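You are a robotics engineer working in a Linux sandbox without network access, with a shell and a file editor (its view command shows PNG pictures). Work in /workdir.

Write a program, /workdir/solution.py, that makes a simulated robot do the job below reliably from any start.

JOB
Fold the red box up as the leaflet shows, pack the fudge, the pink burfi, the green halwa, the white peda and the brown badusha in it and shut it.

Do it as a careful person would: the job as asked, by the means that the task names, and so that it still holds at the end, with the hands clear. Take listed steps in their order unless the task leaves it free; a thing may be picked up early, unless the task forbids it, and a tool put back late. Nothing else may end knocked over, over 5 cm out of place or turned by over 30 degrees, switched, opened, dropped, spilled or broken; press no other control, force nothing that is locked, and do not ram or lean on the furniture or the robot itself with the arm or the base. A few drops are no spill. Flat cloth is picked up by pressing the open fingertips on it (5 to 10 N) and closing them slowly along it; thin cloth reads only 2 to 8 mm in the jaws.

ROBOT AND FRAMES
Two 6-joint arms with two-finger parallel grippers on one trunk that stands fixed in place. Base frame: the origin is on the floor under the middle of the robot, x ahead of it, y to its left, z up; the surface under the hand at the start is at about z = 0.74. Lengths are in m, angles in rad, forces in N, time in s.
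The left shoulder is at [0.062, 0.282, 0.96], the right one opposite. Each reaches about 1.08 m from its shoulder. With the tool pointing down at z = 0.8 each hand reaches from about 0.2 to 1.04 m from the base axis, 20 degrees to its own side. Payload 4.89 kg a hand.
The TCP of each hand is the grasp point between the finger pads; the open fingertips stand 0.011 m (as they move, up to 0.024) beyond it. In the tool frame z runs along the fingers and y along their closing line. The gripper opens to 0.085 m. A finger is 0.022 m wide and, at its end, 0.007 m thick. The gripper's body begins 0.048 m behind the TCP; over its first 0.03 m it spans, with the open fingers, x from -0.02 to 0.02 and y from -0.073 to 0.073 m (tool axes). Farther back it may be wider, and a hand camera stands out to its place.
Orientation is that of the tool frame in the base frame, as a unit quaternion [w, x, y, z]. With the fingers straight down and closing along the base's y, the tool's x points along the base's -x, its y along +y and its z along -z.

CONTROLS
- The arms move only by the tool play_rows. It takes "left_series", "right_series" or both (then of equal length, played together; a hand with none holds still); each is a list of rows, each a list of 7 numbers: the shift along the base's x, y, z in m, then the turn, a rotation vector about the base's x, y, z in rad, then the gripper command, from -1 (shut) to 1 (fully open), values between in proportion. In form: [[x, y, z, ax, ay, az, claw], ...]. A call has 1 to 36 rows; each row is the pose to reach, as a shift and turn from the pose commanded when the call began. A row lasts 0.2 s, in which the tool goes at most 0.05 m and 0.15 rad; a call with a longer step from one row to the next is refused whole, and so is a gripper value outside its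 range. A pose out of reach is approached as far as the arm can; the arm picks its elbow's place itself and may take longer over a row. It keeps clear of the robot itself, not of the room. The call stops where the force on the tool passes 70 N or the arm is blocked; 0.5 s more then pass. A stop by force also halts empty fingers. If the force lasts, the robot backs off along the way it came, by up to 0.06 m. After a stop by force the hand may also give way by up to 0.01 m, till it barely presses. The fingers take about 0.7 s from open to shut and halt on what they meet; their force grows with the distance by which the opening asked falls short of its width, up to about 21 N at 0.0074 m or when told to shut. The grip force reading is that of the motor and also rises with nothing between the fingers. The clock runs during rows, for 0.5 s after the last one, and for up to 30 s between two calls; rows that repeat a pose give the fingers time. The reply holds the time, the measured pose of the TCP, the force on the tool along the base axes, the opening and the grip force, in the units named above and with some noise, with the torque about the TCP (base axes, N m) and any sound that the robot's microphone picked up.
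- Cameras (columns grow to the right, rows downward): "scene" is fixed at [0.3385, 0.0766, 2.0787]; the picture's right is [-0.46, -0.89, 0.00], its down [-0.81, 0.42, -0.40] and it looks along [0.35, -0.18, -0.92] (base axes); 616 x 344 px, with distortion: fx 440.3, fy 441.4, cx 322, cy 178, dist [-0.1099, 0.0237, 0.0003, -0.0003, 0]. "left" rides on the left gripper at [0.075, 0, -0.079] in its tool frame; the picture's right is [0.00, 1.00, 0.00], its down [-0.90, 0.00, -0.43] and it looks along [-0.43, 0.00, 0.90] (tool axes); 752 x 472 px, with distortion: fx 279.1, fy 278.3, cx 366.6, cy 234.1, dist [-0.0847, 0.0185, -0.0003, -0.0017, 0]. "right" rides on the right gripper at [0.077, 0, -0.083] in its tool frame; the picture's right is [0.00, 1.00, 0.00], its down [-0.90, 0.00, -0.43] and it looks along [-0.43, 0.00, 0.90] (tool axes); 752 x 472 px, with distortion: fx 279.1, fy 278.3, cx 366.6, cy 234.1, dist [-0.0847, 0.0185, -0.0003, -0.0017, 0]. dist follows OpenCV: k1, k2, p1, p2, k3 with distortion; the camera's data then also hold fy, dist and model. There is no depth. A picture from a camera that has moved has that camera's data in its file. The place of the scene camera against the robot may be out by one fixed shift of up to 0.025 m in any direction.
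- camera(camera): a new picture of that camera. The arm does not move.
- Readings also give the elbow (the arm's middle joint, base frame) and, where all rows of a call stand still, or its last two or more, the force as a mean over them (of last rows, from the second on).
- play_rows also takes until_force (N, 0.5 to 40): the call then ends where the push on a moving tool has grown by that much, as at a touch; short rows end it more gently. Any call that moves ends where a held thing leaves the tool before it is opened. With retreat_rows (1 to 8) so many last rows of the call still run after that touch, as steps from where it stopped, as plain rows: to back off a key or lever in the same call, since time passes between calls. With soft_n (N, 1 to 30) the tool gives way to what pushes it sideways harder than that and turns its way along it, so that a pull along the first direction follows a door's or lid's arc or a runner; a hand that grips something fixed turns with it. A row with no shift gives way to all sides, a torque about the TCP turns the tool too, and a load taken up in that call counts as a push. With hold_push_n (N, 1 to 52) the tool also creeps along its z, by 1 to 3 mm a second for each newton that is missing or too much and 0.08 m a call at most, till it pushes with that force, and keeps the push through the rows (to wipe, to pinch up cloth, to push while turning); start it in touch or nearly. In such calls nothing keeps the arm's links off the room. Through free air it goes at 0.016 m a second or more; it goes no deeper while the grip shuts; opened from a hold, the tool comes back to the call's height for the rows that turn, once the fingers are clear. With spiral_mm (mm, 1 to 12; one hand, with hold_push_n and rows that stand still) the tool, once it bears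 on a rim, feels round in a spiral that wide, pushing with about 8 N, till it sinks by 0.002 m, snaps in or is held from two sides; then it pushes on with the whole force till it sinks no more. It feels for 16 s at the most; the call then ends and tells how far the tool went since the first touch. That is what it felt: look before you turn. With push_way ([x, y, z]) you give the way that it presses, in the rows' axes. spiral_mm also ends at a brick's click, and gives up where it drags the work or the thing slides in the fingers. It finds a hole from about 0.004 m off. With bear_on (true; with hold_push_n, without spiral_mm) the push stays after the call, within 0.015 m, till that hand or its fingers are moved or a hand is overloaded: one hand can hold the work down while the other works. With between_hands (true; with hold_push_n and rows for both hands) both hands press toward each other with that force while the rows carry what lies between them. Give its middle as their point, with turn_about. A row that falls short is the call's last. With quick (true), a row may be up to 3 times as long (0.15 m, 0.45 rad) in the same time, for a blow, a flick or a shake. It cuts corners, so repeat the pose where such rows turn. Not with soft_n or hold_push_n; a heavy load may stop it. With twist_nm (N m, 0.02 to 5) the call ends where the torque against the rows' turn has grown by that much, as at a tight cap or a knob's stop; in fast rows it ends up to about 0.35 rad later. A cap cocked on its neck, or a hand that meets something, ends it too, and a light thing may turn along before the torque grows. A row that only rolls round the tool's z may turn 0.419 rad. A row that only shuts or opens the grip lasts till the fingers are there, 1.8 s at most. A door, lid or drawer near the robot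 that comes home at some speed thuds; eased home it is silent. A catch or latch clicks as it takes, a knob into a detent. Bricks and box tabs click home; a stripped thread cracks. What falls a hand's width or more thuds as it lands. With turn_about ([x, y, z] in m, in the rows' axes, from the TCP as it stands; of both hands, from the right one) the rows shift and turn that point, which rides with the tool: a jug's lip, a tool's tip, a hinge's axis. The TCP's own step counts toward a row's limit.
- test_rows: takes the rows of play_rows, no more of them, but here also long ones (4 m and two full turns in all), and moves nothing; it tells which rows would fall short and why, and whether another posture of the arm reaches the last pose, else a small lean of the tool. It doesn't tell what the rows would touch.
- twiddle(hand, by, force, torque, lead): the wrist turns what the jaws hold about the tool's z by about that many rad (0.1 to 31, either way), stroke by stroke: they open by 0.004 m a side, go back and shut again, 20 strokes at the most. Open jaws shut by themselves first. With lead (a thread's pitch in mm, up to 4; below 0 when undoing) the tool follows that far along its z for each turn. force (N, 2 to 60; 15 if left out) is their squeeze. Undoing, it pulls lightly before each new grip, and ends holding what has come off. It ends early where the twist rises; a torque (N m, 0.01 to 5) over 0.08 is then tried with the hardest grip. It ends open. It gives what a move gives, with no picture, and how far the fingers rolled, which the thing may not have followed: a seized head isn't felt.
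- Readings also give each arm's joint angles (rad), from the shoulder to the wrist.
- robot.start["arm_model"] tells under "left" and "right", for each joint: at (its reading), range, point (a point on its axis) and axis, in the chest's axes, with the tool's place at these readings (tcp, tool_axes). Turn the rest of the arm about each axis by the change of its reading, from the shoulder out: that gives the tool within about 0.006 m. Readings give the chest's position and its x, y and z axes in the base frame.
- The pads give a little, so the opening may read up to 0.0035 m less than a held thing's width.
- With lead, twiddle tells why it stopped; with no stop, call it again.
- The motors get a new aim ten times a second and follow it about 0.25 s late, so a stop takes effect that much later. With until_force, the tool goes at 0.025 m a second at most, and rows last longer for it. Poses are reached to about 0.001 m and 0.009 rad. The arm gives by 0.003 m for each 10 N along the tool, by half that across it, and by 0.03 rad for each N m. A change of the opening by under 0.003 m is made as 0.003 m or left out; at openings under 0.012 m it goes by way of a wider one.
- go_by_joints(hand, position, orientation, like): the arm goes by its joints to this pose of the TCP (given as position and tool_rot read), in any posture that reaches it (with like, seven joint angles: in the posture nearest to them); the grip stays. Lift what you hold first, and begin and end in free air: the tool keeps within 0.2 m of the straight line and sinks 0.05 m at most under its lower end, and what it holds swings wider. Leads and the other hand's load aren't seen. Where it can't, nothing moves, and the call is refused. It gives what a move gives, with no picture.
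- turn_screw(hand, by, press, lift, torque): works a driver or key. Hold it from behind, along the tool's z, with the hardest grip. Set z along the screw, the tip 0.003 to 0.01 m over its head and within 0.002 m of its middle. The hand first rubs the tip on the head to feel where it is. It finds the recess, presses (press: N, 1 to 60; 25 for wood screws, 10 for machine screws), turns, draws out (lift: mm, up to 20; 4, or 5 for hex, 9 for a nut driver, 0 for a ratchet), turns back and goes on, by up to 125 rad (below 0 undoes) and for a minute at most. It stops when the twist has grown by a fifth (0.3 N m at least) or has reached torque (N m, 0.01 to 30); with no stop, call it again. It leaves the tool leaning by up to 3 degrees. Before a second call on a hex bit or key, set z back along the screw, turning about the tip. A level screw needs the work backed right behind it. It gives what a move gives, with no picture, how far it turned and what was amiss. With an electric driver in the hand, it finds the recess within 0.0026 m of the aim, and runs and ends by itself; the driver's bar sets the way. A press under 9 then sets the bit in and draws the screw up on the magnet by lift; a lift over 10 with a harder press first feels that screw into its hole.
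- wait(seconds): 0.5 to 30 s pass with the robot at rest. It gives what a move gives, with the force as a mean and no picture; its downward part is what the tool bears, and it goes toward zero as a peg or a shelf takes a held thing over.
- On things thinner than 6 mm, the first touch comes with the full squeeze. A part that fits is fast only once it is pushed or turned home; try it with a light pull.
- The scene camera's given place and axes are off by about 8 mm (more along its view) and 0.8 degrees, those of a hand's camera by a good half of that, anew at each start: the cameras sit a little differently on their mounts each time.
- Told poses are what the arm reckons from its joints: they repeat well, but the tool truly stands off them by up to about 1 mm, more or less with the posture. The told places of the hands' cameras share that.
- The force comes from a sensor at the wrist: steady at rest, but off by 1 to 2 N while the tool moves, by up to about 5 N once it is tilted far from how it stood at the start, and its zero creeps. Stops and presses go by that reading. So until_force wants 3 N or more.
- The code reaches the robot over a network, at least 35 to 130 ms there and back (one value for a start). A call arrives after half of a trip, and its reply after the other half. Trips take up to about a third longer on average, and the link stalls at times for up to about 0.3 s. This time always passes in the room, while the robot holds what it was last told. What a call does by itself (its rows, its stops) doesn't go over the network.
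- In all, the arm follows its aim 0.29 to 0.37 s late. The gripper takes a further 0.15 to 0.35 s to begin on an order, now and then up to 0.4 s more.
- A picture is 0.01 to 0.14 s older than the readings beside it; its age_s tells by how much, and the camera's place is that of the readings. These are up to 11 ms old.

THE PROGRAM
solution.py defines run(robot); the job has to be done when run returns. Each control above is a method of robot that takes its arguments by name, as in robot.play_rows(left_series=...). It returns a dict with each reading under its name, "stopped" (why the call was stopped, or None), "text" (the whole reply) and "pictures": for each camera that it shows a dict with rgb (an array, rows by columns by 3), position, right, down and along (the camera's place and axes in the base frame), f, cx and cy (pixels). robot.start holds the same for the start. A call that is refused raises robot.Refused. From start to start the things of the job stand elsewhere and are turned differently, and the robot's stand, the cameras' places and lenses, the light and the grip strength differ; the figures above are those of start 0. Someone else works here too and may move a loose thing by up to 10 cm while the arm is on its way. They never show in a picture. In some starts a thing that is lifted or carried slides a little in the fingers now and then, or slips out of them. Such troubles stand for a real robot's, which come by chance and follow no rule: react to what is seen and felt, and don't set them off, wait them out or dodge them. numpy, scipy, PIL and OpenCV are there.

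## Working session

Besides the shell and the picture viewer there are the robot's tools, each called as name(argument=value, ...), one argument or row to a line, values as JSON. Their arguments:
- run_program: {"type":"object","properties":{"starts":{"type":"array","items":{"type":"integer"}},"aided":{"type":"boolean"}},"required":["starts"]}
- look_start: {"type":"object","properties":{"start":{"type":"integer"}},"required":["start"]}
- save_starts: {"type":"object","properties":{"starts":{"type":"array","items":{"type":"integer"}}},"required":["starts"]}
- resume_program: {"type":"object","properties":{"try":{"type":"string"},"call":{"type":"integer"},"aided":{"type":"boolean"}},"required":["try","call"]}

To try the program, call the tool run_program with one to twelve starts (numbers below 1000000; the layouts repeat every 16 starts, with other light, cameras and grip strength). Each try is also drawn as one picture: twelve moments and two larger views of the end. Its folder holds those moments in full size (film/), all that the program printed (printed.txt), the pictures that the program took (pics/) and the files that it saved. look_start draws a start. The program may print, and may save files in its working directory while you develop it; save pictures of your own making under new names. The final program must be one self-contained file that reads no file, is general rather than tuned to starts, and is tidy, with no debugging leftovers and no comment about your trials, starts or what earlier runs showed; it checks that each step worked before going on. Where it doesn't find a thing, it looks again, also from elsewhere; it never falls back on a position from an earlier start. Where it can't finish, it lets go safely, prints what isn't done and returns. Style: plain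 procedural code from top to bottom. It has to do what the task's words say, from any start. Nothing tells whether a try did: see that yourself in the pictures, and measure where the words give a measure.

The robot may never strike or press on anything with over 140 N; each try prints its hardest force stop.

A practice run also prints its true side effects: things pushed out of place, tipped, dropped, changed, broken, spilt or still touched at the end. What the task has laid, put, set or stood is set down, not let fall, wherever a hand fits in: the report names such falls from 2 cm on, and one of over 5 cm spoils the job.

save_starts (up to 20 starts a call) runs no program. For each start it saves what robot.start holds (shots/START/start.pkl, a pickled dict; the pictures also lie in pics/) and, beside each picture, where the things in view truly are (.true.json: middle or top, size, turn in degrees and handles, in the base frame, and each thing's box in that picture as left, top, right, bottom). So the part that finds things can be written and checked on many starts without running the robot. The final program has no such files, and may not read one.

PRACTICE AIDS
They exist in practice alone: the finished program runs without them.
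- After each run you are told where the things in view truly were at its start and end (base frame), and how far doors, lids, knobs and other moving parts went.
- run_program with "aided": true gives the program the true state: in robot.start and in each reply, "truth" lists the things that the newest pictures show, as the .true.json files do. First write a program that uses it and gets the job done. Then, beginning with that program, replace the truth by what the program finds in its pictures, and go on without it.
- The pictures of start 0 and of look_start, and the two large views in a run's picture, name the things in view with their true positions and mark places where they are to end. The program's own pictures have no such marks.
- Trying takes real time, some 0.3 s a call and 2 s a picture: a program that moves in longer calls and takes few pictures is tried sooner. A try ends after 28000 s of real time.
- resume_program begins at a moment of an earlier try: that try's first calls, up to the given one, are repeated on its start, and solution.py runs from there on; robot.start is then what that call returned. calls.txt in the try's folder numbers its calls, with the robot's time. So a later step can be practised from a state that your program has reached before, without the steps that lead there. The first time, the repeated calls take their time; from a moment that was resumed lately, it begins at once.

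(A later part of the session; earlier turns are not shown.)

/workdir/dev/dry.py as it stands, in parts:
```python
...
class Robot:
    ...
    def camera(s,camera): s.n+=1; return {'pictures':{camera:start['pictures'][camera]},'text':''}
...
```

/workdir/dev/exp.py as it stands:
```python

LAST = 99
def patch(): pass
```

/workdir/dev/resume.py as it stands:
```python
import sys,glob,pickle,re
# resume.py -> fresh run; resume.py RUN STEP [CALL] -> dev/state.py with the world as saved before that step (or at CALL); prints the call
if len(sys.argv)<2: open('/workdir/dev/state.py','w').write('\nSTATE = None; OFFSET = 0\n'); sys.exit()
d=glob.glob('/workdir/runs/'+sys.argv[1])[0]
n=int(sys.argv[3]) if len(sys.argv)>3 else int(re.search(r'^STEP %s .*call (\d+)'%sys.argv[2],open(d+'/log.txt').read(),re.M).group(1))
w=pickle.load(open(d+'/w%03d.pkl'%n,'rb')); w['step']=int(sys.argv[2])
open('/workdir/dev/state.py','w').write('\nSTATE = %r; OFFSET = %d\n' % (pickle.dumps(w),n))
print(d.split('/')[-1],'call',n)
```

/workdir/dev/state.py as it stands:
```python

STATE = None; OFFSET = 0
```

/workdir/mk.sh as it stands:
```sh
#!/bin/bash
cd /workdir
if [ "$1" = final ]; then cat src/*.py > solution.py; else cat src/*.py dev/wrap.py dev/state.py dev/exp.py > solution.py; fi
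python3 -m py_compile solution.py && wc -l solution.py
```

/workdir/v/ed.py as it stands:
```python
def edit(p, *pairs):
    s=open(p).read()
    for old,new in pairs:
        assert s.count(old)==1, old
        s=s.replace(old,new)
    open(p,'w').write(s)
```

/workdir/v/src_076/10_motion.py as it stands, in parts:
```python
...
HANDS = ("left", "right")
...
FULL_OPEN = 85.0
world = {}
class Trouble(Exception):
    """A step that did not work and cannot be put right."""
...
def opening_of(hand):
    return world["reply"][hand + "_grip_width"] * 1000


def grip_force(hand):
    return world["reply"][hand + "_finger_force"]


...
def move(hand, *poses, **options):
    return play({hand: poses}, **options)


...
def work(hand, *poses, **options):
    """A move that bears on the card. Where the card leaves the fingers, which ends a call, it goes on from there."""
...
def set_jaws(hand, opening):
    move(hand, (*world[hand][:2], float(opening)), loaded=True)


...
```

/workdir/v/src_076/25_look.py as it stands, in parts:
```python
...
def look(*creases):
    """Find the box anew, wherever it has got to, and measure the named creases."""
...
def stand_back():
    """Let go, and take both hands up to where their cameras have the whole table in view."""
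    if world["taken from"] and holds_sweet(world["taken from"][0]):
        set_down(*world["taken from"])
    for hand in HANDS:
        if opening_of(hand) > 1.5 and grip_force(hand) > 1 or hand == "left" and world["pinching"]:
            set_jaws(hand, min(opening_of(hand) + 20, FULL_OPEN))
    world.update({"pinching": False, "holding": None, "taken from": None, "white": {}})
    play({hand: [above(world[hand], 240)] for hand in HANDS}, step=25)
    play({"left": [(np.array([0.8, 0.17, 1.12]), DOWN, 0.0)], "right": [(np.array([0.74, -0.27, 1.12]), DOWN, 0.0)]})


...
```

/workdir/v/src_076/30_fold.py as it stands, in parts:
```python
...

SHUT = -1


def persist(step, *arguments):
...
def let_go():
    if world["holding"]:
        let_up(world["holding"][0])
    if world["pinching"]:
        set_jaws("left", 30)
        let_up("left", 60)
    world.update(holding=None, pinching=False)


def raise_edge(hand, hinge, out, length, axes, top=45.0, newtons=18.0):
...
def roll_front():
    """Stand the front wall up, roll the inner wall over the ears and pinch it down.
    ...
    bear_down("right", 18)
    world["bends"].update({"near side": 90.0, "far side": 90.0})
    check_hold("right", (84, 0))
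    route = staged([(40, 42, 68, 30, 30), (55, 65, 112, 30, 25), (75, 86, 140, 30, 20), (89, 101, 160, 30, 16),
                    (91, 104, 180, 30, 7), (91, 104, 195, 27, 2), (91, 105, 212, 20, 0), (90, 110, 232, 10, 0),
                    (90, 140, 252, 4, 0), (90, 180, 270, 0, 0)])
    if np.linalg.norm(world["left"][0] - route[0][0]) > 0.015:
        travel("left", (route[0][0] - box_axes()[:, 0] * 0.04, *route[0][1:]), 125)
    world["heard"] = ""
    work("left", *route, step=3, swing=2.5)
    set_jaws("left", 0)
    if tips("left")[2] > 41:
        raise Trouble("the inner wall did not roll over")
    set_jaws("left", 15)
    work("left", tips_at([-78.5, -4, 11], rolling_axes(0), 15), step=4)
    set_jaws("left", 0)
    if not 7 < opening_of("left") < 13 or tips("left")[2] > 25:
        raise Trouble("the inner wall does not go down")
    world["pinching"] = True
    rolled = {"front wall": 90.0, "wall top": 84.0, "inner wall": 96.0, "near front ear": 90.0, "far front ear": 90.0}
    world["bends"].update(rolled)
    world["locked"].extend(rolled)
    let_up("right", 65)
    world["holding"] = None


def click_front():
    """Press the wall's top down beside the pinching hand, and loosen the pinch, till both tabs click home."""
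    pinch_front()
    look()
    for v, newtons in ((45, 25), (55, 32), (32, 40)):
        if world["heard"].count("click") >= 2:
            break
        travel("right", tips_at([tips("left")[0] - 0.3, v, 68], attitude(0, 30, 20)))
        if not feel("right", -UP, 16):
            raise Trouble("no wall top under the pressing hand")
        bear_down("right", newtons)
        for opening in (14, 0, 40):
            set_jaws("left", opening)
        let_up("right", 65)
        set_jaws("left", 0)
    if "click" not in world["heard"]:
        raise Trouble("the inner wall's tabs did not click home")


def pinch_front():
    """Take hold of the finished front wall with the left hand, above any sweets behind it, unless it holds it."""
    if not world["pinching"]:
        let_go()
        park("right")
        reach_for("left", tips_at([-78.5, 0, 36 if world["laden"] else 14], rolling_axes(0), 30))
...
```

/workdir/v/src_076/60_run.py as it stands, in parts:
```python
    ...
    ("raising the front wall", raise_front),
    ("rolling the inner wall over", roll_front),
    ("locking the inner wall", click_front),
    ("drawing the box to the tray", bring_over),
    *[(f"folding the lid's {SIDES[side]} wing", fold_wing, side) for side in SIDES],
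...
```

View /tmp/o.png

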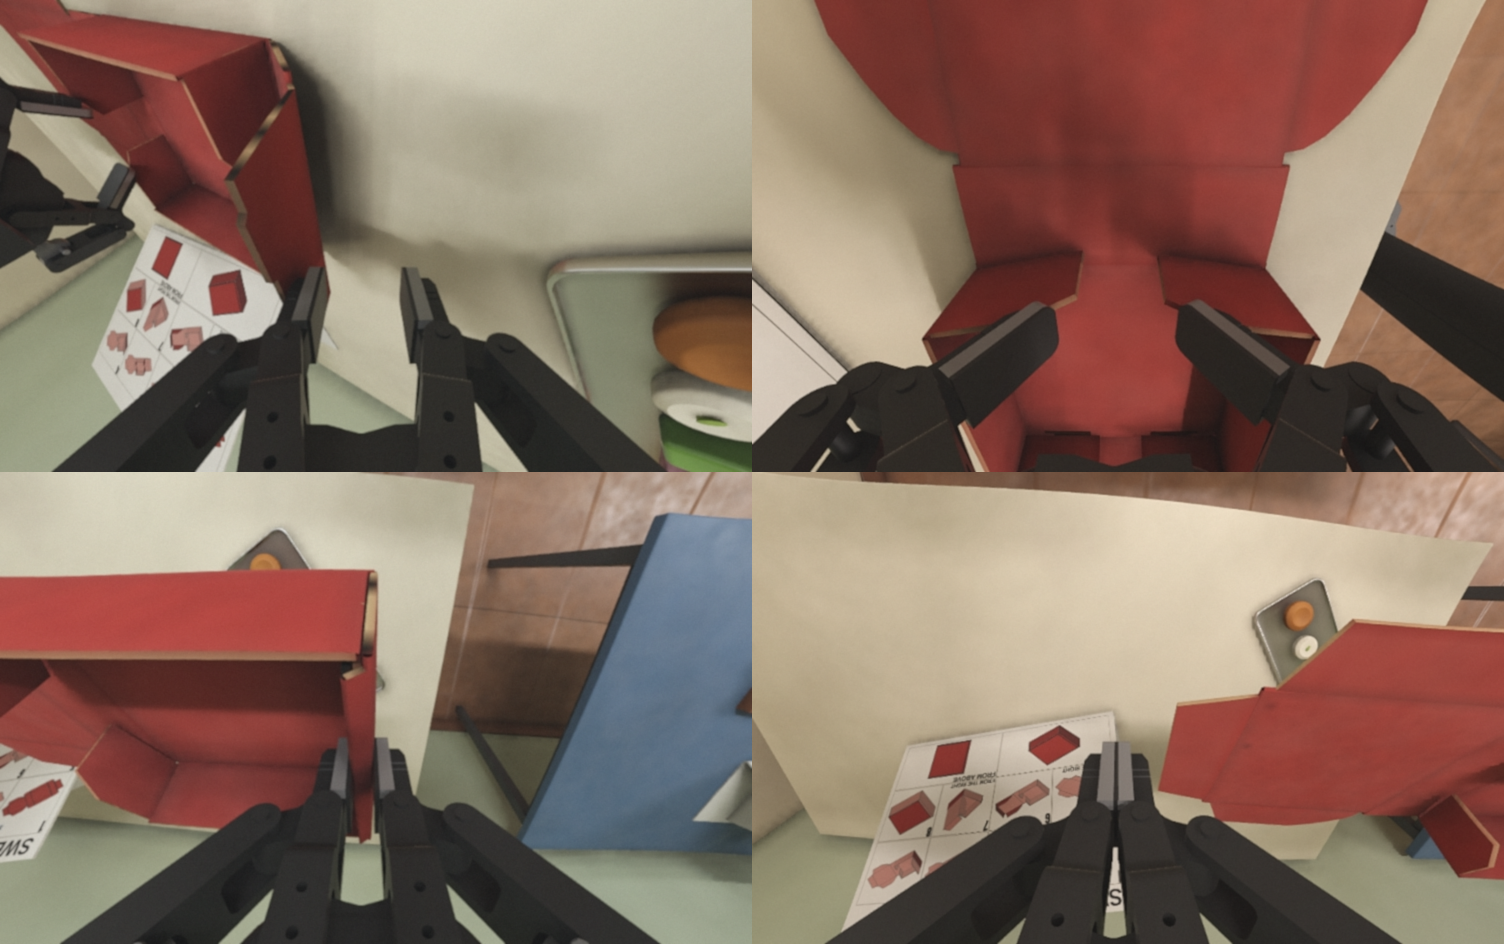

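```bash
cd /workdir && cat > solution.py <<'EOF'
def run(robot):
    r = robot.start
    print("\n".join(l for l in r["text"].split("\n") if not l.startswith(("chest", "truth")) and "joint" not in l and "elbow" not in l))
    for c in ("left", "right"):
        r = robot.camera(camera=c)
        print([(t["name"][8:], round(t["now"])) for t in r.get("truth", []) if "now" in t])
EOF
```

```text
(no output)
```

resume_program(
  try="076_start77",
  call=229,
  aided=true,
)

```text
start 77: the program ran to its end; ended at 372 s after 2 calls; force stops 0; side effects: wr sweet box inner is still touched; wr sweet box right back ear is still touched; wr sweet box left back ear is still touched; picture: runs/077_start77/film.png
truly, at the start (base frame, m): red box middle [0.688, -0.304, 0.741], turned 158.0 degrees; fudge middle [0.905, 0.14, 0.755], turned 126.0 degrees; red box inside top [0.687, -0.306, 0.743], turned 158.0 degrees; pink burfi middle [0.861, 0.105, 0.754], turned 119.0 degrees; green halwa middle [0.81, 0.08, 0.754], turned 125.0 degrees; white peda middle [0.767, 0.044, 0.753], turned 123.0 degrees; brown badusha middle [0.716, 0.019, 0.754], turned 123.0 degrees; red box right side middle [0.593, -0.265, 0.741], turned to -0.0 degrees (shut 90.0, open 0.0); red box right front ear middle [0.634, -0.166, 0.741], turned to -0.0 degrees (shut 90.0, open 0.0); red box right back ear middle [0.553, -0.364, 0.741], turned to 0.0 degrees (shut 90.0, open 0.0); red box front wall middle [0.729, -0.205, 0.741], turned to -0.0 degrees (shut 90.0, open 0.0); red box back wall middle [0.647, -0.403, 0.741], turned to -0.0 degrees (shut 90.0, open 0.0); red box wall top middle [0.74, -0.178, 0.741], turned to -0.0 degrees (shut 90.0, open 0.0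); red box inner wall middle [0.751, -0.152, 0.741], turned to -0.0 degrees (shut 90.0, open 0.0); red box right lid wing middle [0.522, -0.465, 0.741], turned to 0.0 degrees (shut 90.0, open 0.0); red box left side middle [0.782, -0.343, 0.741], turned to -0.0 degrees (shut 90.0, open 0.0)
truly, at the end (base frame, m): red box middle [0.701, -0.293, 0.742], turned 175.0 degrees; fudge middle [0.905, 0.14, 0.755], turned 126.0 degrees; red box inside top [0.7, -0.295, 0.743], turned 175.0 degrees; pink burfi middle [0.861, 0.105, 0.754], turned 119.0 degrees; green halwa middle [0.81, 0.08, 0.754], turned 125.0 degrees; white peda middle [0.767, 0.044, 0.753], turned 123.0 degrees; red box inner wall middle [0.706, -0.221, 0.773], turned to 127.8 degrees (shut 90.0, open 0.0); red box front wall middle [0.707, -0.212, 0.767], turned to 90.6 degrees (shut 90.0, open 0.0); red box wall top middle [0.707, -0.215, 0.795], turned to 41.9 degrees (shut 90.0, open 0.0); red box right front ear middle [0.661, -0.211, 0.766], turned to 90.2 degrees (shut 90.0, open 0.0); red box left back ear middle [0.741, -0.38, 0.766], turned to 79.0 degrees (shut 90.0, open 0.0); red box back wall middle [0.692, -0.4, 0.741], turned to 0.0 degrees (shut 90.0, open 0.0); red box right back ear middle [0.647, -0.371, 0.766], turned to 81.4 degrees (shut 90.0, open 0.0); red box left front ear middle [0.753, -0.219, 0.766], turned to 90.2 degrees (shut 90.0, open 0.0); red box right side middle [0.625, -0.287, 0.767], turned to 91.9 degrees (shut 90.0, open 0.0); red box left side middle [0.776, -0.299, 0.767], turned to 91.9 degrees (shut 90.0, open 0.0)
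truly, parts that move: red box right side turns from 90 (shut) to 0 (open) degrees: -0 at the start, -0 to 148.4 on the way, 91.9 at the end; red box right front ear turns from 90 (shut) to 0 (open) degrees: -0 at the start, -29.7 to 155.3 on the way, 90.2 at the end; red box right back ear turns from 90 (shut) to 0 (open) degrees: 0 at the start, -29.6 to 159.9 on the way, 81.4 at the end; red box front wall turns from 90 (shut) to 0 (open) degrees: -0 at the start, -0.2 to 90.6 on the way, 90.6 at the end; red box back wall turns from 90 (shut) to 0 (open) degrees: -0 at the start, -0 to 0.1 on the way, 0 at the end; red box wall top turns from 90 (shut) to 0 (open) degrees: -0 at the start, -0.1 to 41.9 on the way, 41.9 at the end; red box inner wall turns from 90 (shut) to 0 (open) degrees: -0 at the start, -0 to 135.5 on the way, 127.8 at the end; red box right lid wing turns from 90 (shut) to 0 (open) degrees: 0 at the start, 0 to 0 on the way, 0 at the end
clock: 371.9
left_position: [0.6926, -0.216, 0.7752]
left_tool_rot: [0.211, 0.039, 0.977, -0.016]
left_ft_force: [2.5, -4.9, 1.0]
left_torque: [0.07, 0.09, 0.07]
left_grip_width: 0.016
left_finger_force: 1.7
right_position: [0.6951, -0.3775, 0.7892]
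right_tool_rot: [0.007, -0.675, 0.738, -0.005]
right_ft_force: [-1.4, 1.0, 18.5]
right_still pressing with: 18
right_torque: [-0.06, -0.45, 0.06]
right_grip_width: 0.088
right_finger_force: 0.2
stopped in row 1 (left hand): the held thing left the tool; the commanded pose is now the measured one
[('inner wall', 128), ('front wall', 91), ('wall top', 42), ('right front ear', 90), ('left back ear', 79), ('back wall', 0), ('right back ear', 81), ('left front ear', 90), ('right side', 92)]
[('inner wall', 128), ('front wall', 91), ('wall top', 42), ('right front ear', 90), ('left back ear', 79), ('back wall', 0), ('right back ear', 81), ('left front ear', 90), ('right side', 92)]
```

```bash
cd /workdir && cp v/solution_076.py solution.py; for f in runs/0[5-7]*/log.txt; do n=$(grep -c "left the tool" $f); [ $n -gt 0 ] && echo "$f $(grep 'left the tool' $f | awk '{print $3}' | cut -d'<' -f1 | sort | uniq -c | tr '\n' ' ')"; done; grep -h "roll_front" runs/068_start48/log.txt | cut -c1-230
```

```text
runs/052_start3/log.txt       2 set_jaws 
runs/052_start6/log.txt       1 set_jaws 
runs/052_start8/log.txt       1 set_jaws 
runs/053_start19/log.txt       2 set_jaws 
runs/054_start22/log.txt       1 roll_front 
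runs/055_start27/log.txt       2 roll_front 
runs/055_start30/log.txt       1 roll_front 
runs/055_start31/log.txt       1 roll_front 
runs/056_start32/log.txt       1 set_jaws 
runs/056_start34/log.txt       1 roll_front 
runs/056_start44/log.txt       1 roll_front 
runs/060_start21/log.txt       1 roll_front 
runs/060_start25/log.txt       1 set_jaws 
runs/061_start19/log.txt       1 let_up 
STEP 8 roll_front call 183 cpu 23
184 t297 reach_for<roll_front r(83.9 -0.5 123.7) F(0.3 0.3 0.3) w84.8 g0.1 box=(-0 -0 2 y-0 t0) 
189 t305 feel<roll_front r(84.0 -0.4 45.8) F(1.1 0.0 4.0) w87.5 g0.0 box=(0 -1 1 y-0 t0) RBE=80 RFE=79 LS=82 RS=84 STOP 22 (right hand): touch
190 t307 bear_down<roll_front r(83.8 -0.2 37.0) F(0.8 -3.7 11.6) w88.0 g0.0 LS=91 RS=92 RFE=88 LFE=87 
191 t308 bear_down<roll_front r(84.1 0.3 35.1) F(0.7 -0.8 17.1) w88.0 g0.0 box=(0 -1 2 y-0 t0) LBE=78 LS=92 LFE=88 
195 t317 roll_front<persist l(-74.7 1.4 63.3) F(-2.1 1.1 3.0) w49.1 g0.2 box=(-0 -1 1 y-0 t0) WT=12 IW=54 LBE=79 FW=90 RFE=90 LFE=90 
196 t322 roll_front<persist l(-74.7 1.0 33.5) F(6.5 0.5 14.6) w15.9 g29.9 WT=23 IW=137 FW=91 
197 t323 set_jaws<roll_front l(-76.0 0.9 31.9) F(4.6 0.5 12.9) w13.5 g29.9 WT=34 IW=132 
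198 t325 set_jaws<roll_front l(-75.5 1.0 32.8) F(3.2 -0.6 2.1) w15.7 g0.9 WT=35 IW=128 FW=90 
199 t327 roll_front<persist l(-75.8 -2.2 16.1) F(6.6 1.3 6.7) w15.9 g3.1 IW=130 FW=91 WT=40 
200 t328 set_jaws<roll_front l(-78.9 -2.7 13.4) F(-1.8 -0.9 4.8) w10.8 g29.8 box=(-1 -1 1 y-0 t0) IW=126 WT=51 LBE=78 
201 t330 let_up<roll_front r(83.8 -1.8 90.3) F(0.7 0.2 -0.1) w84.8 g0.1 box=(-0 -1 2 y-0 t1) IW=122 WT=57 RBE=79 LBE=77 BW=-1 
```

```bash
cd /workdir && cat src/40_pack.py src/50_shut.py
```

```text
# ---------------------------------------------------------------- packing

SLOTS = {  # name: u and v in the box, the azimuth of the hand's camera there, and how far the hand may lean that way
    "fudge": (1, -2, -90, 36),
    "pink burfi": (52, 0, 180, 26),
    "green halwa": (-47, 0, 180, 8),
    "white peda": (2, -43, -90, 10),
    "brown badusha": (2, 42, -90, 26),
}
FLOOR = 3.0
SOFT = ("fudge",)


def sweet_pose(name, place, camera, lean, opening):
    """The pose that has the jaws round a sweet that lies on `place`. `camera` is an azimuth of the base frame."""
    axes = attitude(camera, lean, camera, 0)
    middle = place + UP * (SWEETS[name][2] / 2 + lean / 15) / 1000
    return middle - axes[:, 2] * (tip_reach(SWEETS[name][0]) - 0.005), axes, SWEETS[name][0] + opening


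def lying_at(name):
    x, y, _ = world["sweets"][name]
    return np.array([x, y, world["table"] + TRAY_TOP / 1000])


def slot_pose(name, lean):
    u, v, side, most = SLOTS[name]
    return sweet_pose(name, on_box([u, v, FLOOR + 2]), world["box"][2] + side, min(lean, most), 0)


def off_slot(name):
    return np.hypot(*(in_box(lying_at(name))[:2] - SLOTS[name][:2]))


def finger_room(name, camera, lean):
    """How far, in mm, a hand round this sweet stays clear of the other sweets and of the box's walls."""
    others = np.vstack([sweet_outline(other, pose[2]) + lying_at(other) for other, pose in world["sweets"].items()
                        if other != name])
    room = []
    for points, beside, beyond in ((others, 11 + lean / 4, 18), (on_box(RIMS["base"][0] * 0.95), 16 + lean, 38)):
        across, along, _ = np.abs((points - lying_at(name)) @ turn(UP, camera)).T * 1000
        room.append(np.maximum(across - beside, along - SWEETS[name][0] / 2 - beyond).min())
    return min(room)


def plan_grip(name):
    """The hand that is to take this sweet, the azimuth of its camera and its lean."""
    def cost(choice):
        hand, camera, lean = choice
        poses = above(sweet_pose(name, lying_at(name), camera, lean, 0), 45), above(slot_pose(name, lean), 70)
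        now, taking, placing = (twist(hand, pose) for pose in (world[hand], *poses))
        past_stop = max(0, abs(taking) - 130, abs(taking - now) - 170, abs(taking - placing) - 170)
        return (sum(max(0, 18 - spare_reach(hand, pose) * 1000) ** 2 for pose in poses) / 2
                + max(0, 12 - finger_room(name, camera, lean)) * 5 + lean * 0.5 + max(0, lean - SLOTS[name][3])
                + abs(taking) * 0.1 + abs(taking - now) * 0.04 + past_stop * 10 + 30 * (hand == "right"))

    pitch = 15 if name in ROUND else 90 if SWEETS[name][0] == SWEETS[name][1] else 180
    cameras = world["sweets"][name][2] + 90 + np.arange(0, 360, pitch)
    return min(((hand, camera, lean) for hand in HANDS for camera in cameras for lean in range(0, 37, 3)), key=cost)


def look_over_table(name):
    """Find the sweets anew from high above, and look from other places too while the named one does not show."""
    stand_back()
    views = take("left", "right", "scene")
    if name not in find_sweets(views, SWEETS) or not find_sweets(views, [name], 0.6):
        return
    for shift in ([0.06, -0.1, -0.06], [-0.16, 0.06, 0]):
        play({hand: [(world[hand][0] + shift, DOWN, 0.0)] for hand in HANDS})
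        if not find_sweets(take("left", "right", "scene"), [name], 0.6):
            return


def hover_over(name):
    """Bring a hand just above the sweet, and find the sweet from there. Returns the plan for the grip."""
    look_over_table(name)
    for height in (58, 58, 88, 88, 58, 58):
        start = lying_at(name)
        hand, camera, lean = plan_grip(name)
        park("left" if hand == "right" else "right")
        hover = above(sweet_pose(name, start, camera, lean, 12), height)
        move(hand, above(world[hand], 75), above(hover, 90 if hand == "left" else 200), hover)
        if find_sweets(take(hand, "scene"), [name]) or np.linalg.norm(lying_at(name) - start) > 0.03:
            look_over_table(name)
            continue
        plan = plan_grip(name)
        if np.linalg.norm(lying_at(name) - start) < 0.012 and plan[0] == hand and abs(wrap(plan[1] - camera)) < 50:
            return plan
    raise Trouble(f"the {name} is not to be found")


def squeeze(hand):
    """The grip force, as the mean of three readings at rest."""
    return np.mean([world["robot"].wait(seconds=0.5)[hand + "_finger_force"] for _ in range(3)])


def holds_sweet(hand):
    return grip_force(hand) > 3 or any(squeeze(hand) > 0.22 for _ in range(2))


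def grip_lightly(hand, name):
    """Close on a soft sweet again and again, each time by about 1 mm under the width felt the time before.

    That sets it straight between the pads, and holds it without a dent.
    """
    give, under, enough = 0.3, 0.88, 0.55  # mm that it gives for each N, mm to close under its width, N that hold it
    length = SWEETS[name][0]
    width = length + 2
    for tries in range(14):
        asked = width - under - 0.04 * max(0, tries - 6)
        set_jaws(hand, asked + 5 + 0.3 * tries)
        set_jaws(hand, asked)
        newtons = squeeze(hand)
        if newtons > enough and asked < length - 0.65 + 0.25 * max(0, tries - 4) ** 1.5:
            return
        felt = opening_of(hand) + give * newtons
        if newtons < 0.2:
            length = felt if felt < length - 0.3 else length
            felt = min(felt, width - 0.07)
        width = max(length, felt)
    raise Trouble(f"the fingers have missed the {name}")


def grip_steadily(hand, name):
    """Close on a firm sweet by so much under its width that the jaws come to rest on it with about 8 N."""
    width = SWEETS[name][0]
    for _ in range(4):
        set_jaws(hand, width + 4)
        set_jaws(hand, width - 2.4)
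        if squeeze(hand) > 3 and -0.35 < opening_of(hand) - width < 0.8:
            return
        width = opening_of(hand)
    raise Trouble(f"the fingers have missed the {name}")


def set_down(hand, pose):
    """Lower the sweet in this hand toward the pose till it rests, and let it go."""
    pose = (*pose[:2], world[hand][2])
    move(hand, above(world[hand], 70), above(pose, 70), above(pose, 30), step=15, loaded=True)
    move(hand, pose, step=1.5, until_force=3)
    set_jaws(hand, pose[2] + 8)
    world["taken from"] = None
    move(hand, above(world[hand], 75), step=15)


def pack_sweet(name):
    """Take a sweet, carry it low over the table, lift it over the wall and set it down in its place in the box."""
    drag_box()
    let_go()
    hand, camera, lean = hover_over(name)
    if np.abs(in_box(lying_at(name))[:2]).max() < 66 and (off_slot(name) < 12 or finger_room(name, camera, lean) < 0):
        return
    grip = sweet_pose(name, lying_at(name), camera, lean, 12)
    go(hand, above(grip, 58))
    if move(hand, grip, step=5, until_force=4) and np.linalg.norm(measured(hand)[0] - grip[0]) > 0.004:
        raise Trouble(f"the fingers met something beside the {name}")
    if name in SOFT:
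        grip_lightly(hand, name)
    else:
        grip_steadily(hand, name)
    world.update({"taken from": (hand, world[hand]), "laden": True})
    low, high = above(world[hand], 42), above((*slot_pose(name, lean)[:2], world[hand][2]), 70)
    parts = [part for part in np.linspace(0, 1, 21)
             if np.abs(in_box(low[0] + low[1][:, 2] * 0.02 + (high[0] - low[0]) * part)[:2]).max() > 165]
    outside = low[0] + (high[0] - low[0]) * [1, 1, 0] * max(parts, default=0), *low[1:]
    if move(hand, low, outside, above(outside, 70), high, step=20, loaded=True) or not holds_sweet(hand):
        world["sweets"][name] = (*on_box(tips(hand))[:2], world["sweets"][name][2])
        raise Trouble(f"the {name} slipped out of the fingers")
    start = world["box"]
    look()
    if apart(start, world["box"]) > 15 or not world["taken from"]:
        raise Trouble("the box was moved")
    set_down(hand, slot_pose(name, lean))
    world["sweets"][name] = (*on_box([*SLOTS[name][:2], 0])[:2], world["box"][2] + SLOTS[name][2] + 90)
    if find_sweets(take("left", "right", "scene"), [name], 0.025):
        raise Trouble(f"the {name} is not in its place in the box")


# ---------------------------------------------------------------- shutting

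LID_HINGE = np.array([85.5, 0.0, 52.3])


def sweep_lid():
    """Push the back wall up and the lid two thirds over, against the left hand in front of the box."""
    reach_for("left", tips_at([-90, 0, 25], rolling_axes(50, 15)), 90)
    route = [tips_at(ray(angle) * 204.5 + [93, 0, -16.5], attitude(0)) for angle in range(15, 91, 5)]
    for angle in range(10, 61, 5):
        axes, normal = attitude(0, np.interp(angle, [10, 55], [0, 40]), 0), ray(angle)
        touch = [81.9, 0, 52.4] + ray(90 + angle) * np.interp(angle, [10, 60], [135, 80]) + normal * 1.5
        route.append(tips_at(touch + normal * tip_drop(axes, box_axes() @ normal), axes))
    travel("right", tips_at([325, 0, 40], attitude(0)), 200)
    work("right", *route[:19], step=10)
    if move("right", *route[19:], step=5, until_force=12):
        raise Trouble("the lid's wings do not go into the box")
    world["bends"].update({"back wall": 90.0, "lid": 58.0})


def corner_pose(lid, flap, clear=0.0):
    """The left hand with one pad on the lid and one on its flap, when the lid points at the elevation `lid`
    and the flap is bent by `flap`."""
    crease = LID_HINGE + 152 * ray(lid)
    on_lid = crease - 30 * ray(lid) + 1.5 * ray(lid - 90)
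    on_flap = crease + 22 * ray(lid + flap) + 1.5 * ray(lid + flap - 90)
    span = on_lid - on_flap
    axes = rolling_axes(np.degrees(np.arctan2(span[2], span[0])), 15)
    middle = (on_lid + on_flap) / 2 + UP * (tip_drop(rolling_axes(0, 15)) + clear)
    return tips_at(middle, axes, float(np.linalg.norm(span)))


def tuck_flap():
    """Take the lid over with the left hand, bend its flap in behind the front wall and press it home.

    The right hand stands behind the back wall meanwhile, so that the box can't give way.
    """
    go("left", shifted("left", [-45, 0, 0]), shifted("left", [-45, 0, 120]), corner_pose(150, 50, 30))
    look("lid")
    work("left", corner_pose(150, 50, 30), corner_pose(150, 50), corner_pose(154, 55), step=6)
    axes = attitude(0, 25, 0)
    stop = np.array([86.2 + tip_drop(axes, box_axes()[:, 0]), 0, 34])
    go("right", shifted("right", [40, 0, 15]), tips_at(stop + [25, 0, 50], axes), tips_at(stop + [25, 0, 0], axes))
    work("right", tips_at(stop, axes), step=4)
    stages = (155, 65), (156, 75), (157, 85), (158, 95), (159, 103), (163, 103), (167, 103)
    work("left", *[corner_pose(lid, flap) for lid, flap in stages], step=2)
    on_lid = LID_HINGE + 122 * ray(167) + 1.5 * ray(77)
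    route = [tips_at(on_lid - 20 * ray(lean) + UP * 1.7, rolling_axes(lean, 15), 40) for lean in (25, 15, 5, -3)]
    work("left", *route, step=5)
    feel("left", -UP, 32, 9)
    home = tips("left")[2] < 62
    let_up("left", 70)
    go("right", shifted("right", [30, 0, 0]), shifted("right", [30, 0, 100]))
    if not home:
        raise Trouble("the lid's flap did not go in behind the front wall")


def shut_lid():
    drag_box()
    let_go()
    park("right")
    sweep_lid()
    tuck_flap()
    world["bends"].update({"back wall": 88.0, "lid": 92.0, "flap": 87.0})
    move("left", tips_at([-50, 30, 150], rolling_axes(0)))
    look("back wall", "lid")
    if world["bends"]["back wall"] + world["bends"]["lid"] < 172:
        raise Trouble("the lid does not stay shut")
    stand_back()
```

```bash
cd /workdir && cat v/ed.py && python3 - <<'EOF'
exec(open('v/ed.py').read())
edit('src/10_motion.py', ('''    for _ in range(4):
        if not move(hand, *poses, loaded=True, **options):''', '''    for _ in range(20):
        if not move(hand, *poses, loaded=True, **options):'''))
edit('src/25_look.py', ('''    for hand in HANDS:
        if opening_of(hand) > 1.5 and grip_force(hand) > 1 or hand == "left" and world["pinching"]:
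            set_jaws(hand, min(opening_of(hand) + 20, FULL_OPEN))
''', '''    if world["pinching"]:
        set_jaws("left", FULL_OPEN)
    for hand in HANDS:
        if opening_of(hand) > 1.5 and grip_force(hand) > 1:
            set_jaws(hand, min(opening_of(hand) + 20, FULL_OPEN))
'''))
edit('src/30_fold.py', ('''    world["heard"] = ""
    work("left", *route, step=3, swing=2.5)''', '''    world.update(heard="", pinching=True)
    work("left", *route, step=3, swing=2.5)'''),
('''    world["pinching"] = True
    rolled = {"front wall": 90.0, "wall top": 84.0, "inner wall": 96.0, "near front ear": 90.0, "far front ear": 90.0}
    world["bends"].update(rolled)
    world["locked"].extend(rolled)
''', '''    world["bends"].update(ROLLED)
'''),
('''SHUT = -1
''', '''SHUT = -1
ROLLED = {"front wall": 90.0, "wall top": 84.0, "inner wall": 96.0, "near front ear": 90.0, "far front ear": 90.0}
'''),
('''    pinch_front()
    look()
    for v, newtons''', '''    look()
    for v, newtons'''),
('''        raise Trouble("the inner wall's tabs did not click home")
''', '''        raise Trouble("the inner wall's tabs did not click home")


def lock_front():
    roll_front()
    click_front()
    world["locked"].extend(ROLLED)
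'''))
edit('src/60_run.py', ('''    ("rolling the inner wall over", roll_front),
    ("locking the inner wall", click_front),
''', '''    ("rolling the inner wall over and locking it", lock_front),
'''))
EOF
python3 dev/resume.py; printf '\nLAST = 8\ndef patch(): pass\n' > dev/exp.py; ./mk.sh; python3 dev/dry.py; grep -n "locked" src/*.py
```

```text
def edit(p, *pairs):
    s=open(p).read()
    for old,new in pairs:
        assert s.count(old)==1, old
        s=s.replace(old,new)
    open(p,'w').write(s)
1612 solution.py
The box is folded, packed and shut.
485 calls 2739 rows 8 checks tripped
src/25_look.py:14:    return [name for name, angle in world["bends"].items() if angle and name not in world["locked"]]
src/25_look.py:34:        creases = [name for name in PANELS if name not in world["locked"]]
src/30_fold.py:294:    world["locked"].extend(ROLLED)
src/60_run.py:27:                  "bends": dict.fromkeys(PANELS, 0.0), "locked": ["base"]})
```

run_program(
  starts=[77],
  aided=true,
)

```text
start 77: the program ran to its end; ended at 394 s after 244 calls; force stops 0; side effects: wr sweet box front is still touched; wr sweet box inner is still touched; picture: runs/078_start77/film.png
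truly, at the start (base frame, m): red box middle [0.688, -0.304, 0.741], turned 158.0 degrees; fudge middle [0.905, 0.14, 0.755], turned 126.0 degrees; red box inside top [0.687, -0.306, 0.743], turned 158.0 degrees; pink burfi middle [0.861, 0.105, 0.754], turned 119.0 degrees; green halwa middle [0.81, 0.08, 0.754], turned 125.0 degrees; white peda middle [0.767, 0.044, 0.753], turned 123.0 degrees; brown badusha middle [0.716, 0.019, 0.754], turned 123.0 degrees; red box right side middle [0.593, -0.265, 0.741], turned to -0.0 degrees (shut 90.0, open 0.0); red box right front ear middle [0.634, -0.166, 0.741], turned to -0.0 degrees (shut 90.0, open 0.0); red box right back ear middle [0.553, -0.364, 0.741], turned to 0.0 degrees (shut 90.0, open 0.0); red box front wall middle [0.729, -0.205, 0.741], turned to -0.0 degrees (shut 90.0, open 0.0); red box back wall middle [0.647, -0.403, 0.741], turned to -0.0 degrees (shut 90.0, open 0.0); red box wall top middle [0.74, -0.178, 0.741], turned to -0.0 degrees (shut 90.0, open 0.0); red box inner wall middle [0.751, -0.152, 0.741], turned to -0.0 degrees (shut 90.0, open 0.0); red box right lid wing middle [0.522, -0.465, 0.741], turned to 0.0 degrees (shut 90.0, open 0.0); red box left side middle [0.782, -0.343, 0.741], turned to -0.0 degrees (shut 90.0, open 0.0)
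truly, at the end (base frame, m): red box middle [0.702, -0.294, 0.742], turned 175.0 degrees; fudge middle [0.905, 0.14, 0.755], turned 126.0 degrees; red box inside top [0.702, -0.295, 0.744], turned 175.0 degrees; pink burfi middle [0.861, 0.105, 0.754], turned 119.0 degrees; green halwa middle [0.81, 0.08, 0.754], turned 125.0 degrees; white peda middle [0.767, 0.044, 0.753], turned 123.0 degrees; brown badusha middle [0.716, 0.019, 0.754], turned 123.0 degrees; red box inner wall middle [0.709, -0.219, 0.769], turned to 100.3 degrees (shut 90.0, open 0.0); red box front wall middle [0.709, -0.212, 0.768], turned to 89.7 degrees (shut 90.0, open 0.0); red box wall top middle [0.709, -0.216, 0.794], turned to 80.2 degrees (shut 90.0, open 0.0); red box right front ear middle [0.661, -0.212, 0.769], turned to 89.6 degrees (shut 90.0, open 0.0); red box left front ear middle [0.756, -0.22, 0.769], turned to 89.6 degrees (shut 90.0, open 0.0); red box right side middle [0.625, -0.287, 0.768], turned to 88.8 degrees (shut 90.0, open 0.0); red box left side middle [0.779, -0.3, 0.768], turned to 88.8 degrees (shut 90.0, open 0.0); red box right back ear middle [0.646, -0.373, 0.768], turned to 79.8 degrees (shut 90.0, open 0.0); red box left back ear middle [0.744, -0.382, 0.768], turned to 77.8 degrees (shut 90.0, open 0.0)
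truly, parts that move: red box right side turns from 90 (shut) to 0 (open) degrees: -0 at the start, -0 to 148.1 on the way, 88.8 at the end; red box right front ear turns from 90 (shut) to 0 (open) degrees: -0 at the start, -29 to 154.9 on the way, 89.6 at the end; red box right back ear turns from 90 (shut) to 0 (open) degrees: 0 at the start, -28.9 to 159.2 on the way, 79.8 at the end; red box front wall turns from 90 (shut) to 0 (open) degrees: -0 at the start, -0.2 to 90.7 on the way, 89.7 at the end; red box back wall turns from 90 (shut) to 0 (open) degrees: -0 at the start, -0.3 to 0.2 on the way, 0.2 at the end; red box wall top turns from 90 (shut) to 0 (open) degrees: -0 at the start, -0.1 to 81.3 on the way, 80.2 at the end; red box inner wall turns from 90 (shut) to 0 (open) degrees: -0 at the start, -0 to 135.2 on the way, 100.3 at the end; red box right lid wing turns from 90 (shut) to 0 (open) degrees: 0 at the start, 0 to 0.1 on the way, 0.1 at the end
{'RS': 89, 'RFE': 90, 'RBE': 80, 'FW': 90, 'BW': 0, 'WT': 80, 'IW': 100, 'RW': 0, 'LS': 89, 'LFE': 90, 'LID': 0, 'FLAP': 0, 'LW': 0, 'LBE': 78}
```

```bash
cd /workdir && sed -n '/^STEP 8/,$p' runs/078_start77/log.txt | cut -c1-230; cat v/exp_disturb.py | head -50
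```

```text
STEP 8 lock_front call 212 cpu 24
213 t338 reach_for<roll_front r(84.0 -0.0 123.1) F(-0.2 0.2 0.7) w85.2 g0.1 box=(-0 0 2 y-0 t0) 
  LOOK n487 s0.009 err(-0.6 -1.1 y0.0) 
217 t341 travel<reach_for r(83.8 0.3 69.8) F(0.5 0.0 0.8) w85.2 g0.0 box=(-1 -1 2 y0 t0) 
218 t346 feel<roll_front r(84.3 1.0 48.1) F(0.7 -0.9 3.9) w87.6 g0.1 box=(-1 -0 1 y0 t0) LBE=79 RBE=81 LS=82 STOP 21 (right hand): touch
219 t348 bear_down<roll_front r(84.1 0.6 39.1) F(0.5 -1.8 10.5) w88.0 g0.1 RFE=88 LS=91 RS=91 
222 t0 take<look CAM scene LS=92 RS=92 
  LOOK n407 s0.018 err(-1.0 0.5 y-0.2) RFE 77/88 
223 t356 roll_front<lock_front l(-74.1 0.3 63.5) F(-1.6 2.3 2.9) w49.2 g0.0 box=(-0 1 1 y-0 t0) WT=12 IW=54 LBE=80 FW=90 RBE=82 RFE=90 LFE=90 
224 t362 roll_front<lock_front l(-75.5 0.5 33.2) F(3.8 0.5 14.7) w16.0 g11.6 WT=25 IW=135 FW=91 
225 t363 set_jaws<roll_front l(-76.3 0.3 31.8) F(2.6 0.8 12.6) w14.4 g21.7 WT=32 IW=133 
226 t366 set_jaws<roll_front l(-75.1 -0.4 31.5) F(3.6 1.7 0.1) w17.2 g2.6 WT=28 IW=132 FW=90 
227 t368 roll_front<lock_front l(-75.4 -2.0 19.9) F(2.8 -0.9 1.1) w17.2 g3.5 box=(-0 1 2 y-0 t0) IW=130 WT=36 LBE=79 STOP 3 (left hand): the held thing left the tool; the commanded pose is now the measured one
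228 t369 roll_front<lock_front l(-75.6 -3.2 16.3) F(4.8 1.8 0.9) w16.8 g2.8 box=(-1 1 2 y-0 t0) IW=128 WT=40 RBE=81 STOP 3 (left hand): the held thing left the tool; the commanded pose is now the measured one
229 t371 roll_front<lock_front l(-76.6 -3.6 14.5) F(4.5 1.8 0.7) w16.0 g2.3 FW=91 WT=41 STOP 2 (left hand): the held thing left the tool; the commanded pose is now the measured one
230 t372 roll_front<lock_front l(-77.1 -3.2 13.3) F(5.4 1.2 4.9) w16.4 g2.3 box=(-1 1 1 y-0 t0) WT=42 
231 t373 set_jaws<roll_front l(-78.7 -3.4 12.0) F(2.2 1.4 2.5) w11.2 g21.7 IW=126 WT=51 
232 t375 let_up<roll_front r(83.8 0.3 93.7) F(-0.2 0.3 -0.8) w85.2 g0.1 box=(-0 1 2 y-0 t0) IW=122 WT=57 LBE=78 RBE=80 
234 t0 take<look CAM right WT=58 
  LOOK n331 s0.004 err(-0.5 0.9 y-0.3) WT 84/58 IW 96/122 
236 t379 travel<click_front r(-79.3 44.8 67.6) F(0.7 -0.3 0.7) box=(-1 1 2 y-0 t0) IW=121 FW=90 
237 t381 feel<click_front r(-79.9 45.5 60.1) F(0.9 -0.2 2.6) WT=59 STOP 9 (right hand): touch
238 t383 bear_down<click_front r(-79.6 45.9 58.8) F(1.4 -4.8 25.6) IW=120 WT=60 
239 t385 bear_down<click_front r(-79.3 45.9 58.7) F(-0.6 -1.7 24.7) IW=119 WT=61 
240 t386 set_jaws<click_front l(-79.4 -3.5 11.6) F(0.7 0.5 0.5) w14.4 g0.1 IW=108 WT=70 LS=88 RS=88 
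241 t387 set_jaws<click_front l(-79.5 -4.0 11.0) F(-0.9 -2.0 0.4) w9.2 g21.4 IW=110 
242 t389 set_jaws<click_front l(-79.3 -4.3 13.2) F(0.5 0.4 0.2) w40.4 g0.1 IW=98 WT=81 LS=89 RS=89 heard: click, click
243 t391 let_up<click_front r(-79.4 43.8 110.5) F(1.5 -0.1 -0.1) box=(-1 -0 2 y-0 t0) 
244 t394 set_jaws<click_front l(-79.5 -3.7 11.9) F(0.6 0.8 0.6) w9.2 g22.0 box=(-0 -1 2 y-0 t0) IW=100 WT=80 
STEP 9 end call 244

LAST = 99
def patch(): pass
PLANS = {
 'X': {1: ('shove', 0.06, -0.06, 12), 4: ('shove', -0.02, -0.08, -10), 8: ('shove', 0.07, -0.05, 10), 11: ('shove', 0.05, -0.08, -15), 16: ('shove', 0.0, -0.09, 12), 19: ('shove', 0.03, -0.08, 10), 23: ('shove', 0.06, -0.07, -12)},
 'Y': {1: ('late', 0.04, 0.03), 7: ('late', -0.03, 0.04), 8: ('late', 0.03, 0.04), 11: ('late', 0.03, -0.05), 14: ('late', 0.02, -0.04), 17: ('late', 0.0, 0.04), 23: ('late', 0.02, 0.05)},
 'Z': {18: ('drop', 'table'), 19: ('way', 0.05, 0.04), 20: ('lates', 0.03, -0.03), 21: ('drop', 'table'), 22: ('drop', 'box')},
 'W': {18: ('lates', -0.05, 0.04), 19: ('drop', 'box'), 20: ('drop', 'table'), 21: ('way', -0.06, 0.05), 22: ('drop', 'table'), 23: ('late', 0.03, -0.03), 14: ('late', 0.05, 0.0), 8: ('late', 0.025, 0.0)},
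}
ARMED = {}
_p2, _travel, _lot, _hover, _move = persist, travel, look_over_table, hover_over, move
def persist(step, *a):
    i = [t[1:] for t in STEPS].index((step, *a))
    if 'plan' not in world: world['plan'] = min(KEYS, key=lambda k: np.hypot(*(np.array(KEYS[k]) - world['box'][:2])))
    d = PLANS[world['plan']].get(i); ARMED.clear()
    if d and d[0] == 'shove':
        note('note SHOVE', i); box, place = world['box'], world['place']
        let_go(); stand_back(); world['place'] = (box[0] + d[1], box[1] + d[2], box[2] + d[3])
        try: (drag_box if 'inner wall' in world['locked'] else slide_blank)()
        except Trouble as e: note('note shove trouble', e)
        let_go(); stand_back(); world['box'], world['place'] = box, place; note('note SHOVED')
    elif d: ARMED[d[0]] = d[1:]
    _p2(step, *a)
def travel(hand, pose, height=110.0):
    if 'late' in ARMED and sys._getframe(1).f_code.co_name == 'reach_for':
        d = ARMED.pop('late'); old = world['box']; world['box'] = (old[0] + d[0], old[1] + d[1], old[2]); pose = follow(pose, old, world['box']); note('note LATE', world['step'])
    _travel(hand, pose, height)
def nudge(name, d): x, y, a = world['sweets'][name]; world['sweets'][name] = (x + d[0], y + d[1], a); note('note NUDGE', name)
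def look_over_table(name):
    _lot(name)
    if 'way' in ARMED: nudge(name, ARMED.pop('way'))
def hover_over(name):
    r = _hover(name)
    if 'lates' in ARMED: nudge(name, ARMED.pop('lates'))
    return r
def move(hand, *poses, **o):
    if 'drop' in ARMED and sys._getframe(1).f_code.co_name == 'pack_sweet' and len(poses) == 4:
        k = 2 if ARMED.pop('drop')[0] == 'table' else 4; note('note DROP', world['step'])
        _move(hand, *poses[:k], **o); w = world[hand][2]; set_jaws(hand, w + 6); set_jaws(hand, w)
        return 'left the tool'
    return _move(hand, *poses, **o)
KEYS = {'X': (0.794, -0.122), 'Y': (0.706, -0.146), 'Z': (0.841, -0.169), 'W': (0.672, -0.302)}
```

```bash
cd /workdir && python3 dev/resume.py 078_start77 8 && cat > dev/exp.py <<'EOF'

LAST = 8
def patch(): pass
COUNT = {'work': 0, 'click': 0}
_work, _click_front = work, click_front
def work(hand, *poses, **o):
    _work(hand, *poses, **o)
    if sys._getframe(1).f_code.co_name == 'roll_front':
        COUNT['work'] += 1
        if COUNT['work'] == 2: raise Trouble('staged after slide')
def click_front():
    COUNT['click'] += 1
    if COUNT['click'] == 1: raise Trouble('staged before click')
    _click_front()
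EOF
./mk.sh
```

```text
078_start77 call 212
1623 solution.py
```

resume_program(
  try="078_start77",
  call=212,
  aided=true,
)

```text
start 77: the program ran to its end; ended at 544 s after 82 calls; force stops 0; side effects: none; picture: runs/079_start77/film.png
truly, at the start (base frame, m): red box middle [0.688, -0.304, 0.741], turned 158.0 degrees; fudge middle [0.905, 0.14, 0.755], turned 126.0 degrees; red box inside top [0.687, -0.306, 0.743], turned 158.0 degrees; pink burfi middle [0.861, 0.105, 0.754], turned 119.0 degrees; green halwa middle [0.81, 0.08, 0.754], turned 125.0 degrees; white peda middle [0.767, 0.044, 0.753], turned 123.0 degrees; brown badusha middle [0.716, 0.019, 0.754], turned 123.0 degrees; red box right side middle [0.593, -0.265, 0.741], turned to -0.0 degrees (shut 90.0, open 0.0); red box right front ear middle [0.634, -0.166, 0.741], turned to -0.0 degrees (shut 90.0, open 0.0); red box right back ear middle [0.553, -0.364, 0.741], turned to 0.0 degrees (shut 90.0, open 0.0); red box front wall middle [0.729, -0.205, 0.741], turned to -0.0 degrees (shut 90.0, open 0.0); red box back wall middle [0.647, -0.403, 0.741], turned to -0.0 degrees (shut 90.0, open 0.0); red box wall top middle [0.74, -0.178, 0.741], turned to -0.0 degrees (shut 90.0, open 0.0); red box inner wall middle [0.751, -0.152, 0.741], turned to -0.0 degrees (shut 90.0, open 0.0); red box right lid wing middle [0.522, -0.465, 0.741], turned to 0.0 degrees (shut 90.0, open 0.0); red box left side middle [0.782, -0.343, 0.741], turned to -0.0 degrees (shut 90.0, open 0.0)
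truly, at the end (base frame, m): red box middle [0.709, -0.279, 0.742], turned 174.0 degrees; fudge middle [0.905, 0.14, 0.755], turned 126.0 degrees; red box inside top [0.709, -0.28, 0.743], turned 174.0 degrees; pink burfi middle [0.861, 0.105, 0.754], turned 119.0 degrees; green halwa middle [0.81, 0.08, 0.754], turned 125.0 degrees; white peda middle [0.767, 0.044, 0.753], turned 123.0 degrees; brown badusha middle [0.716, 0.019, 0.754], turned 123.0 degrees; red box inner wall middle [0.72, -0.175, 0.798], turned to 76.3 degrees (shut 90.0, open 0.0); red box left front ear middle [0.772, -0.201, 0.773], turned to 78.8 degrees (shut 90.0, open 0.0); red box left side middle [0.792, -0.287, 0.766], turned to 75.6 degrees (shut 90.0, open 0.0); red box wall top middle [0.721, -0.158, 0.778], turned to 21.5 degrees (shut 90.0, open 0.0); red box left back ear middle [0.758, -0.376, 0.773], turned to 61.8 degrees (shut 90.0, open 0.0); red box right front ear middle [0.663, -0.19, 0.773], turned to 79.4 degrees (shut 90.0, open 0.0); red box right side middle [0.627, -0.27, 0.767], turned to 76.6 degrees (shut 90.0, open 0.0); red box right back ear middle [0.643, -0.363, 0.772], turned to 63.2 degrees (shut 90.0, open 0.0); red box front wall middle [0.719, -0.178, 0.758], turned to 41.1 degrees (shut 90.0, open 0.0)
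truly, parts that move: red box right side turns from 90 (shut) to 0 (open) degrees: -0 at the start, -0 to 148.1 on the way, 76.6 at the end; red box right front ear turns from 90 (shut) to 0 (open) degrees: -0 at the start, -29 to 154.9 on the way, 79.4 at the end; red box right back ear turns from 90 (shut) to 0 (open) degrees: 0 at the start, -28.9 to 159.2 on the way, 63.2 at the end; red box front wall turns from 90 (shut) to 0 (open) degrees: -0 at the start, -0.2 to 90.7 on the way, 41.1 at the end; red box back wall turns from 90 (shut) to 0 (open) degrees: -0 at the start, -0.1 to 0.6 on the way, -0.1 at the end; red box wall top turns from 90 (shut) to 0 (open) degrees: -0 at the start, -0.1 to 41.7 on the way, 21.5 at the end; red box inner wall turns from 90 (shut) to 0 (open) degrees: -0 at the start, -0 to 135.4 on the way, 76.3 at the end; red box right lid wing turns from 90 (shut) to 0 (open) degrees: 0 at the start, 0 to 0.1 on the way, 0.1 at the end
Trying again, since staged after slide.
Trying again, since the inner wall does not go down.
Trying again, since the inner wall does not go down.
FAILED no back ears under the holding hand
```

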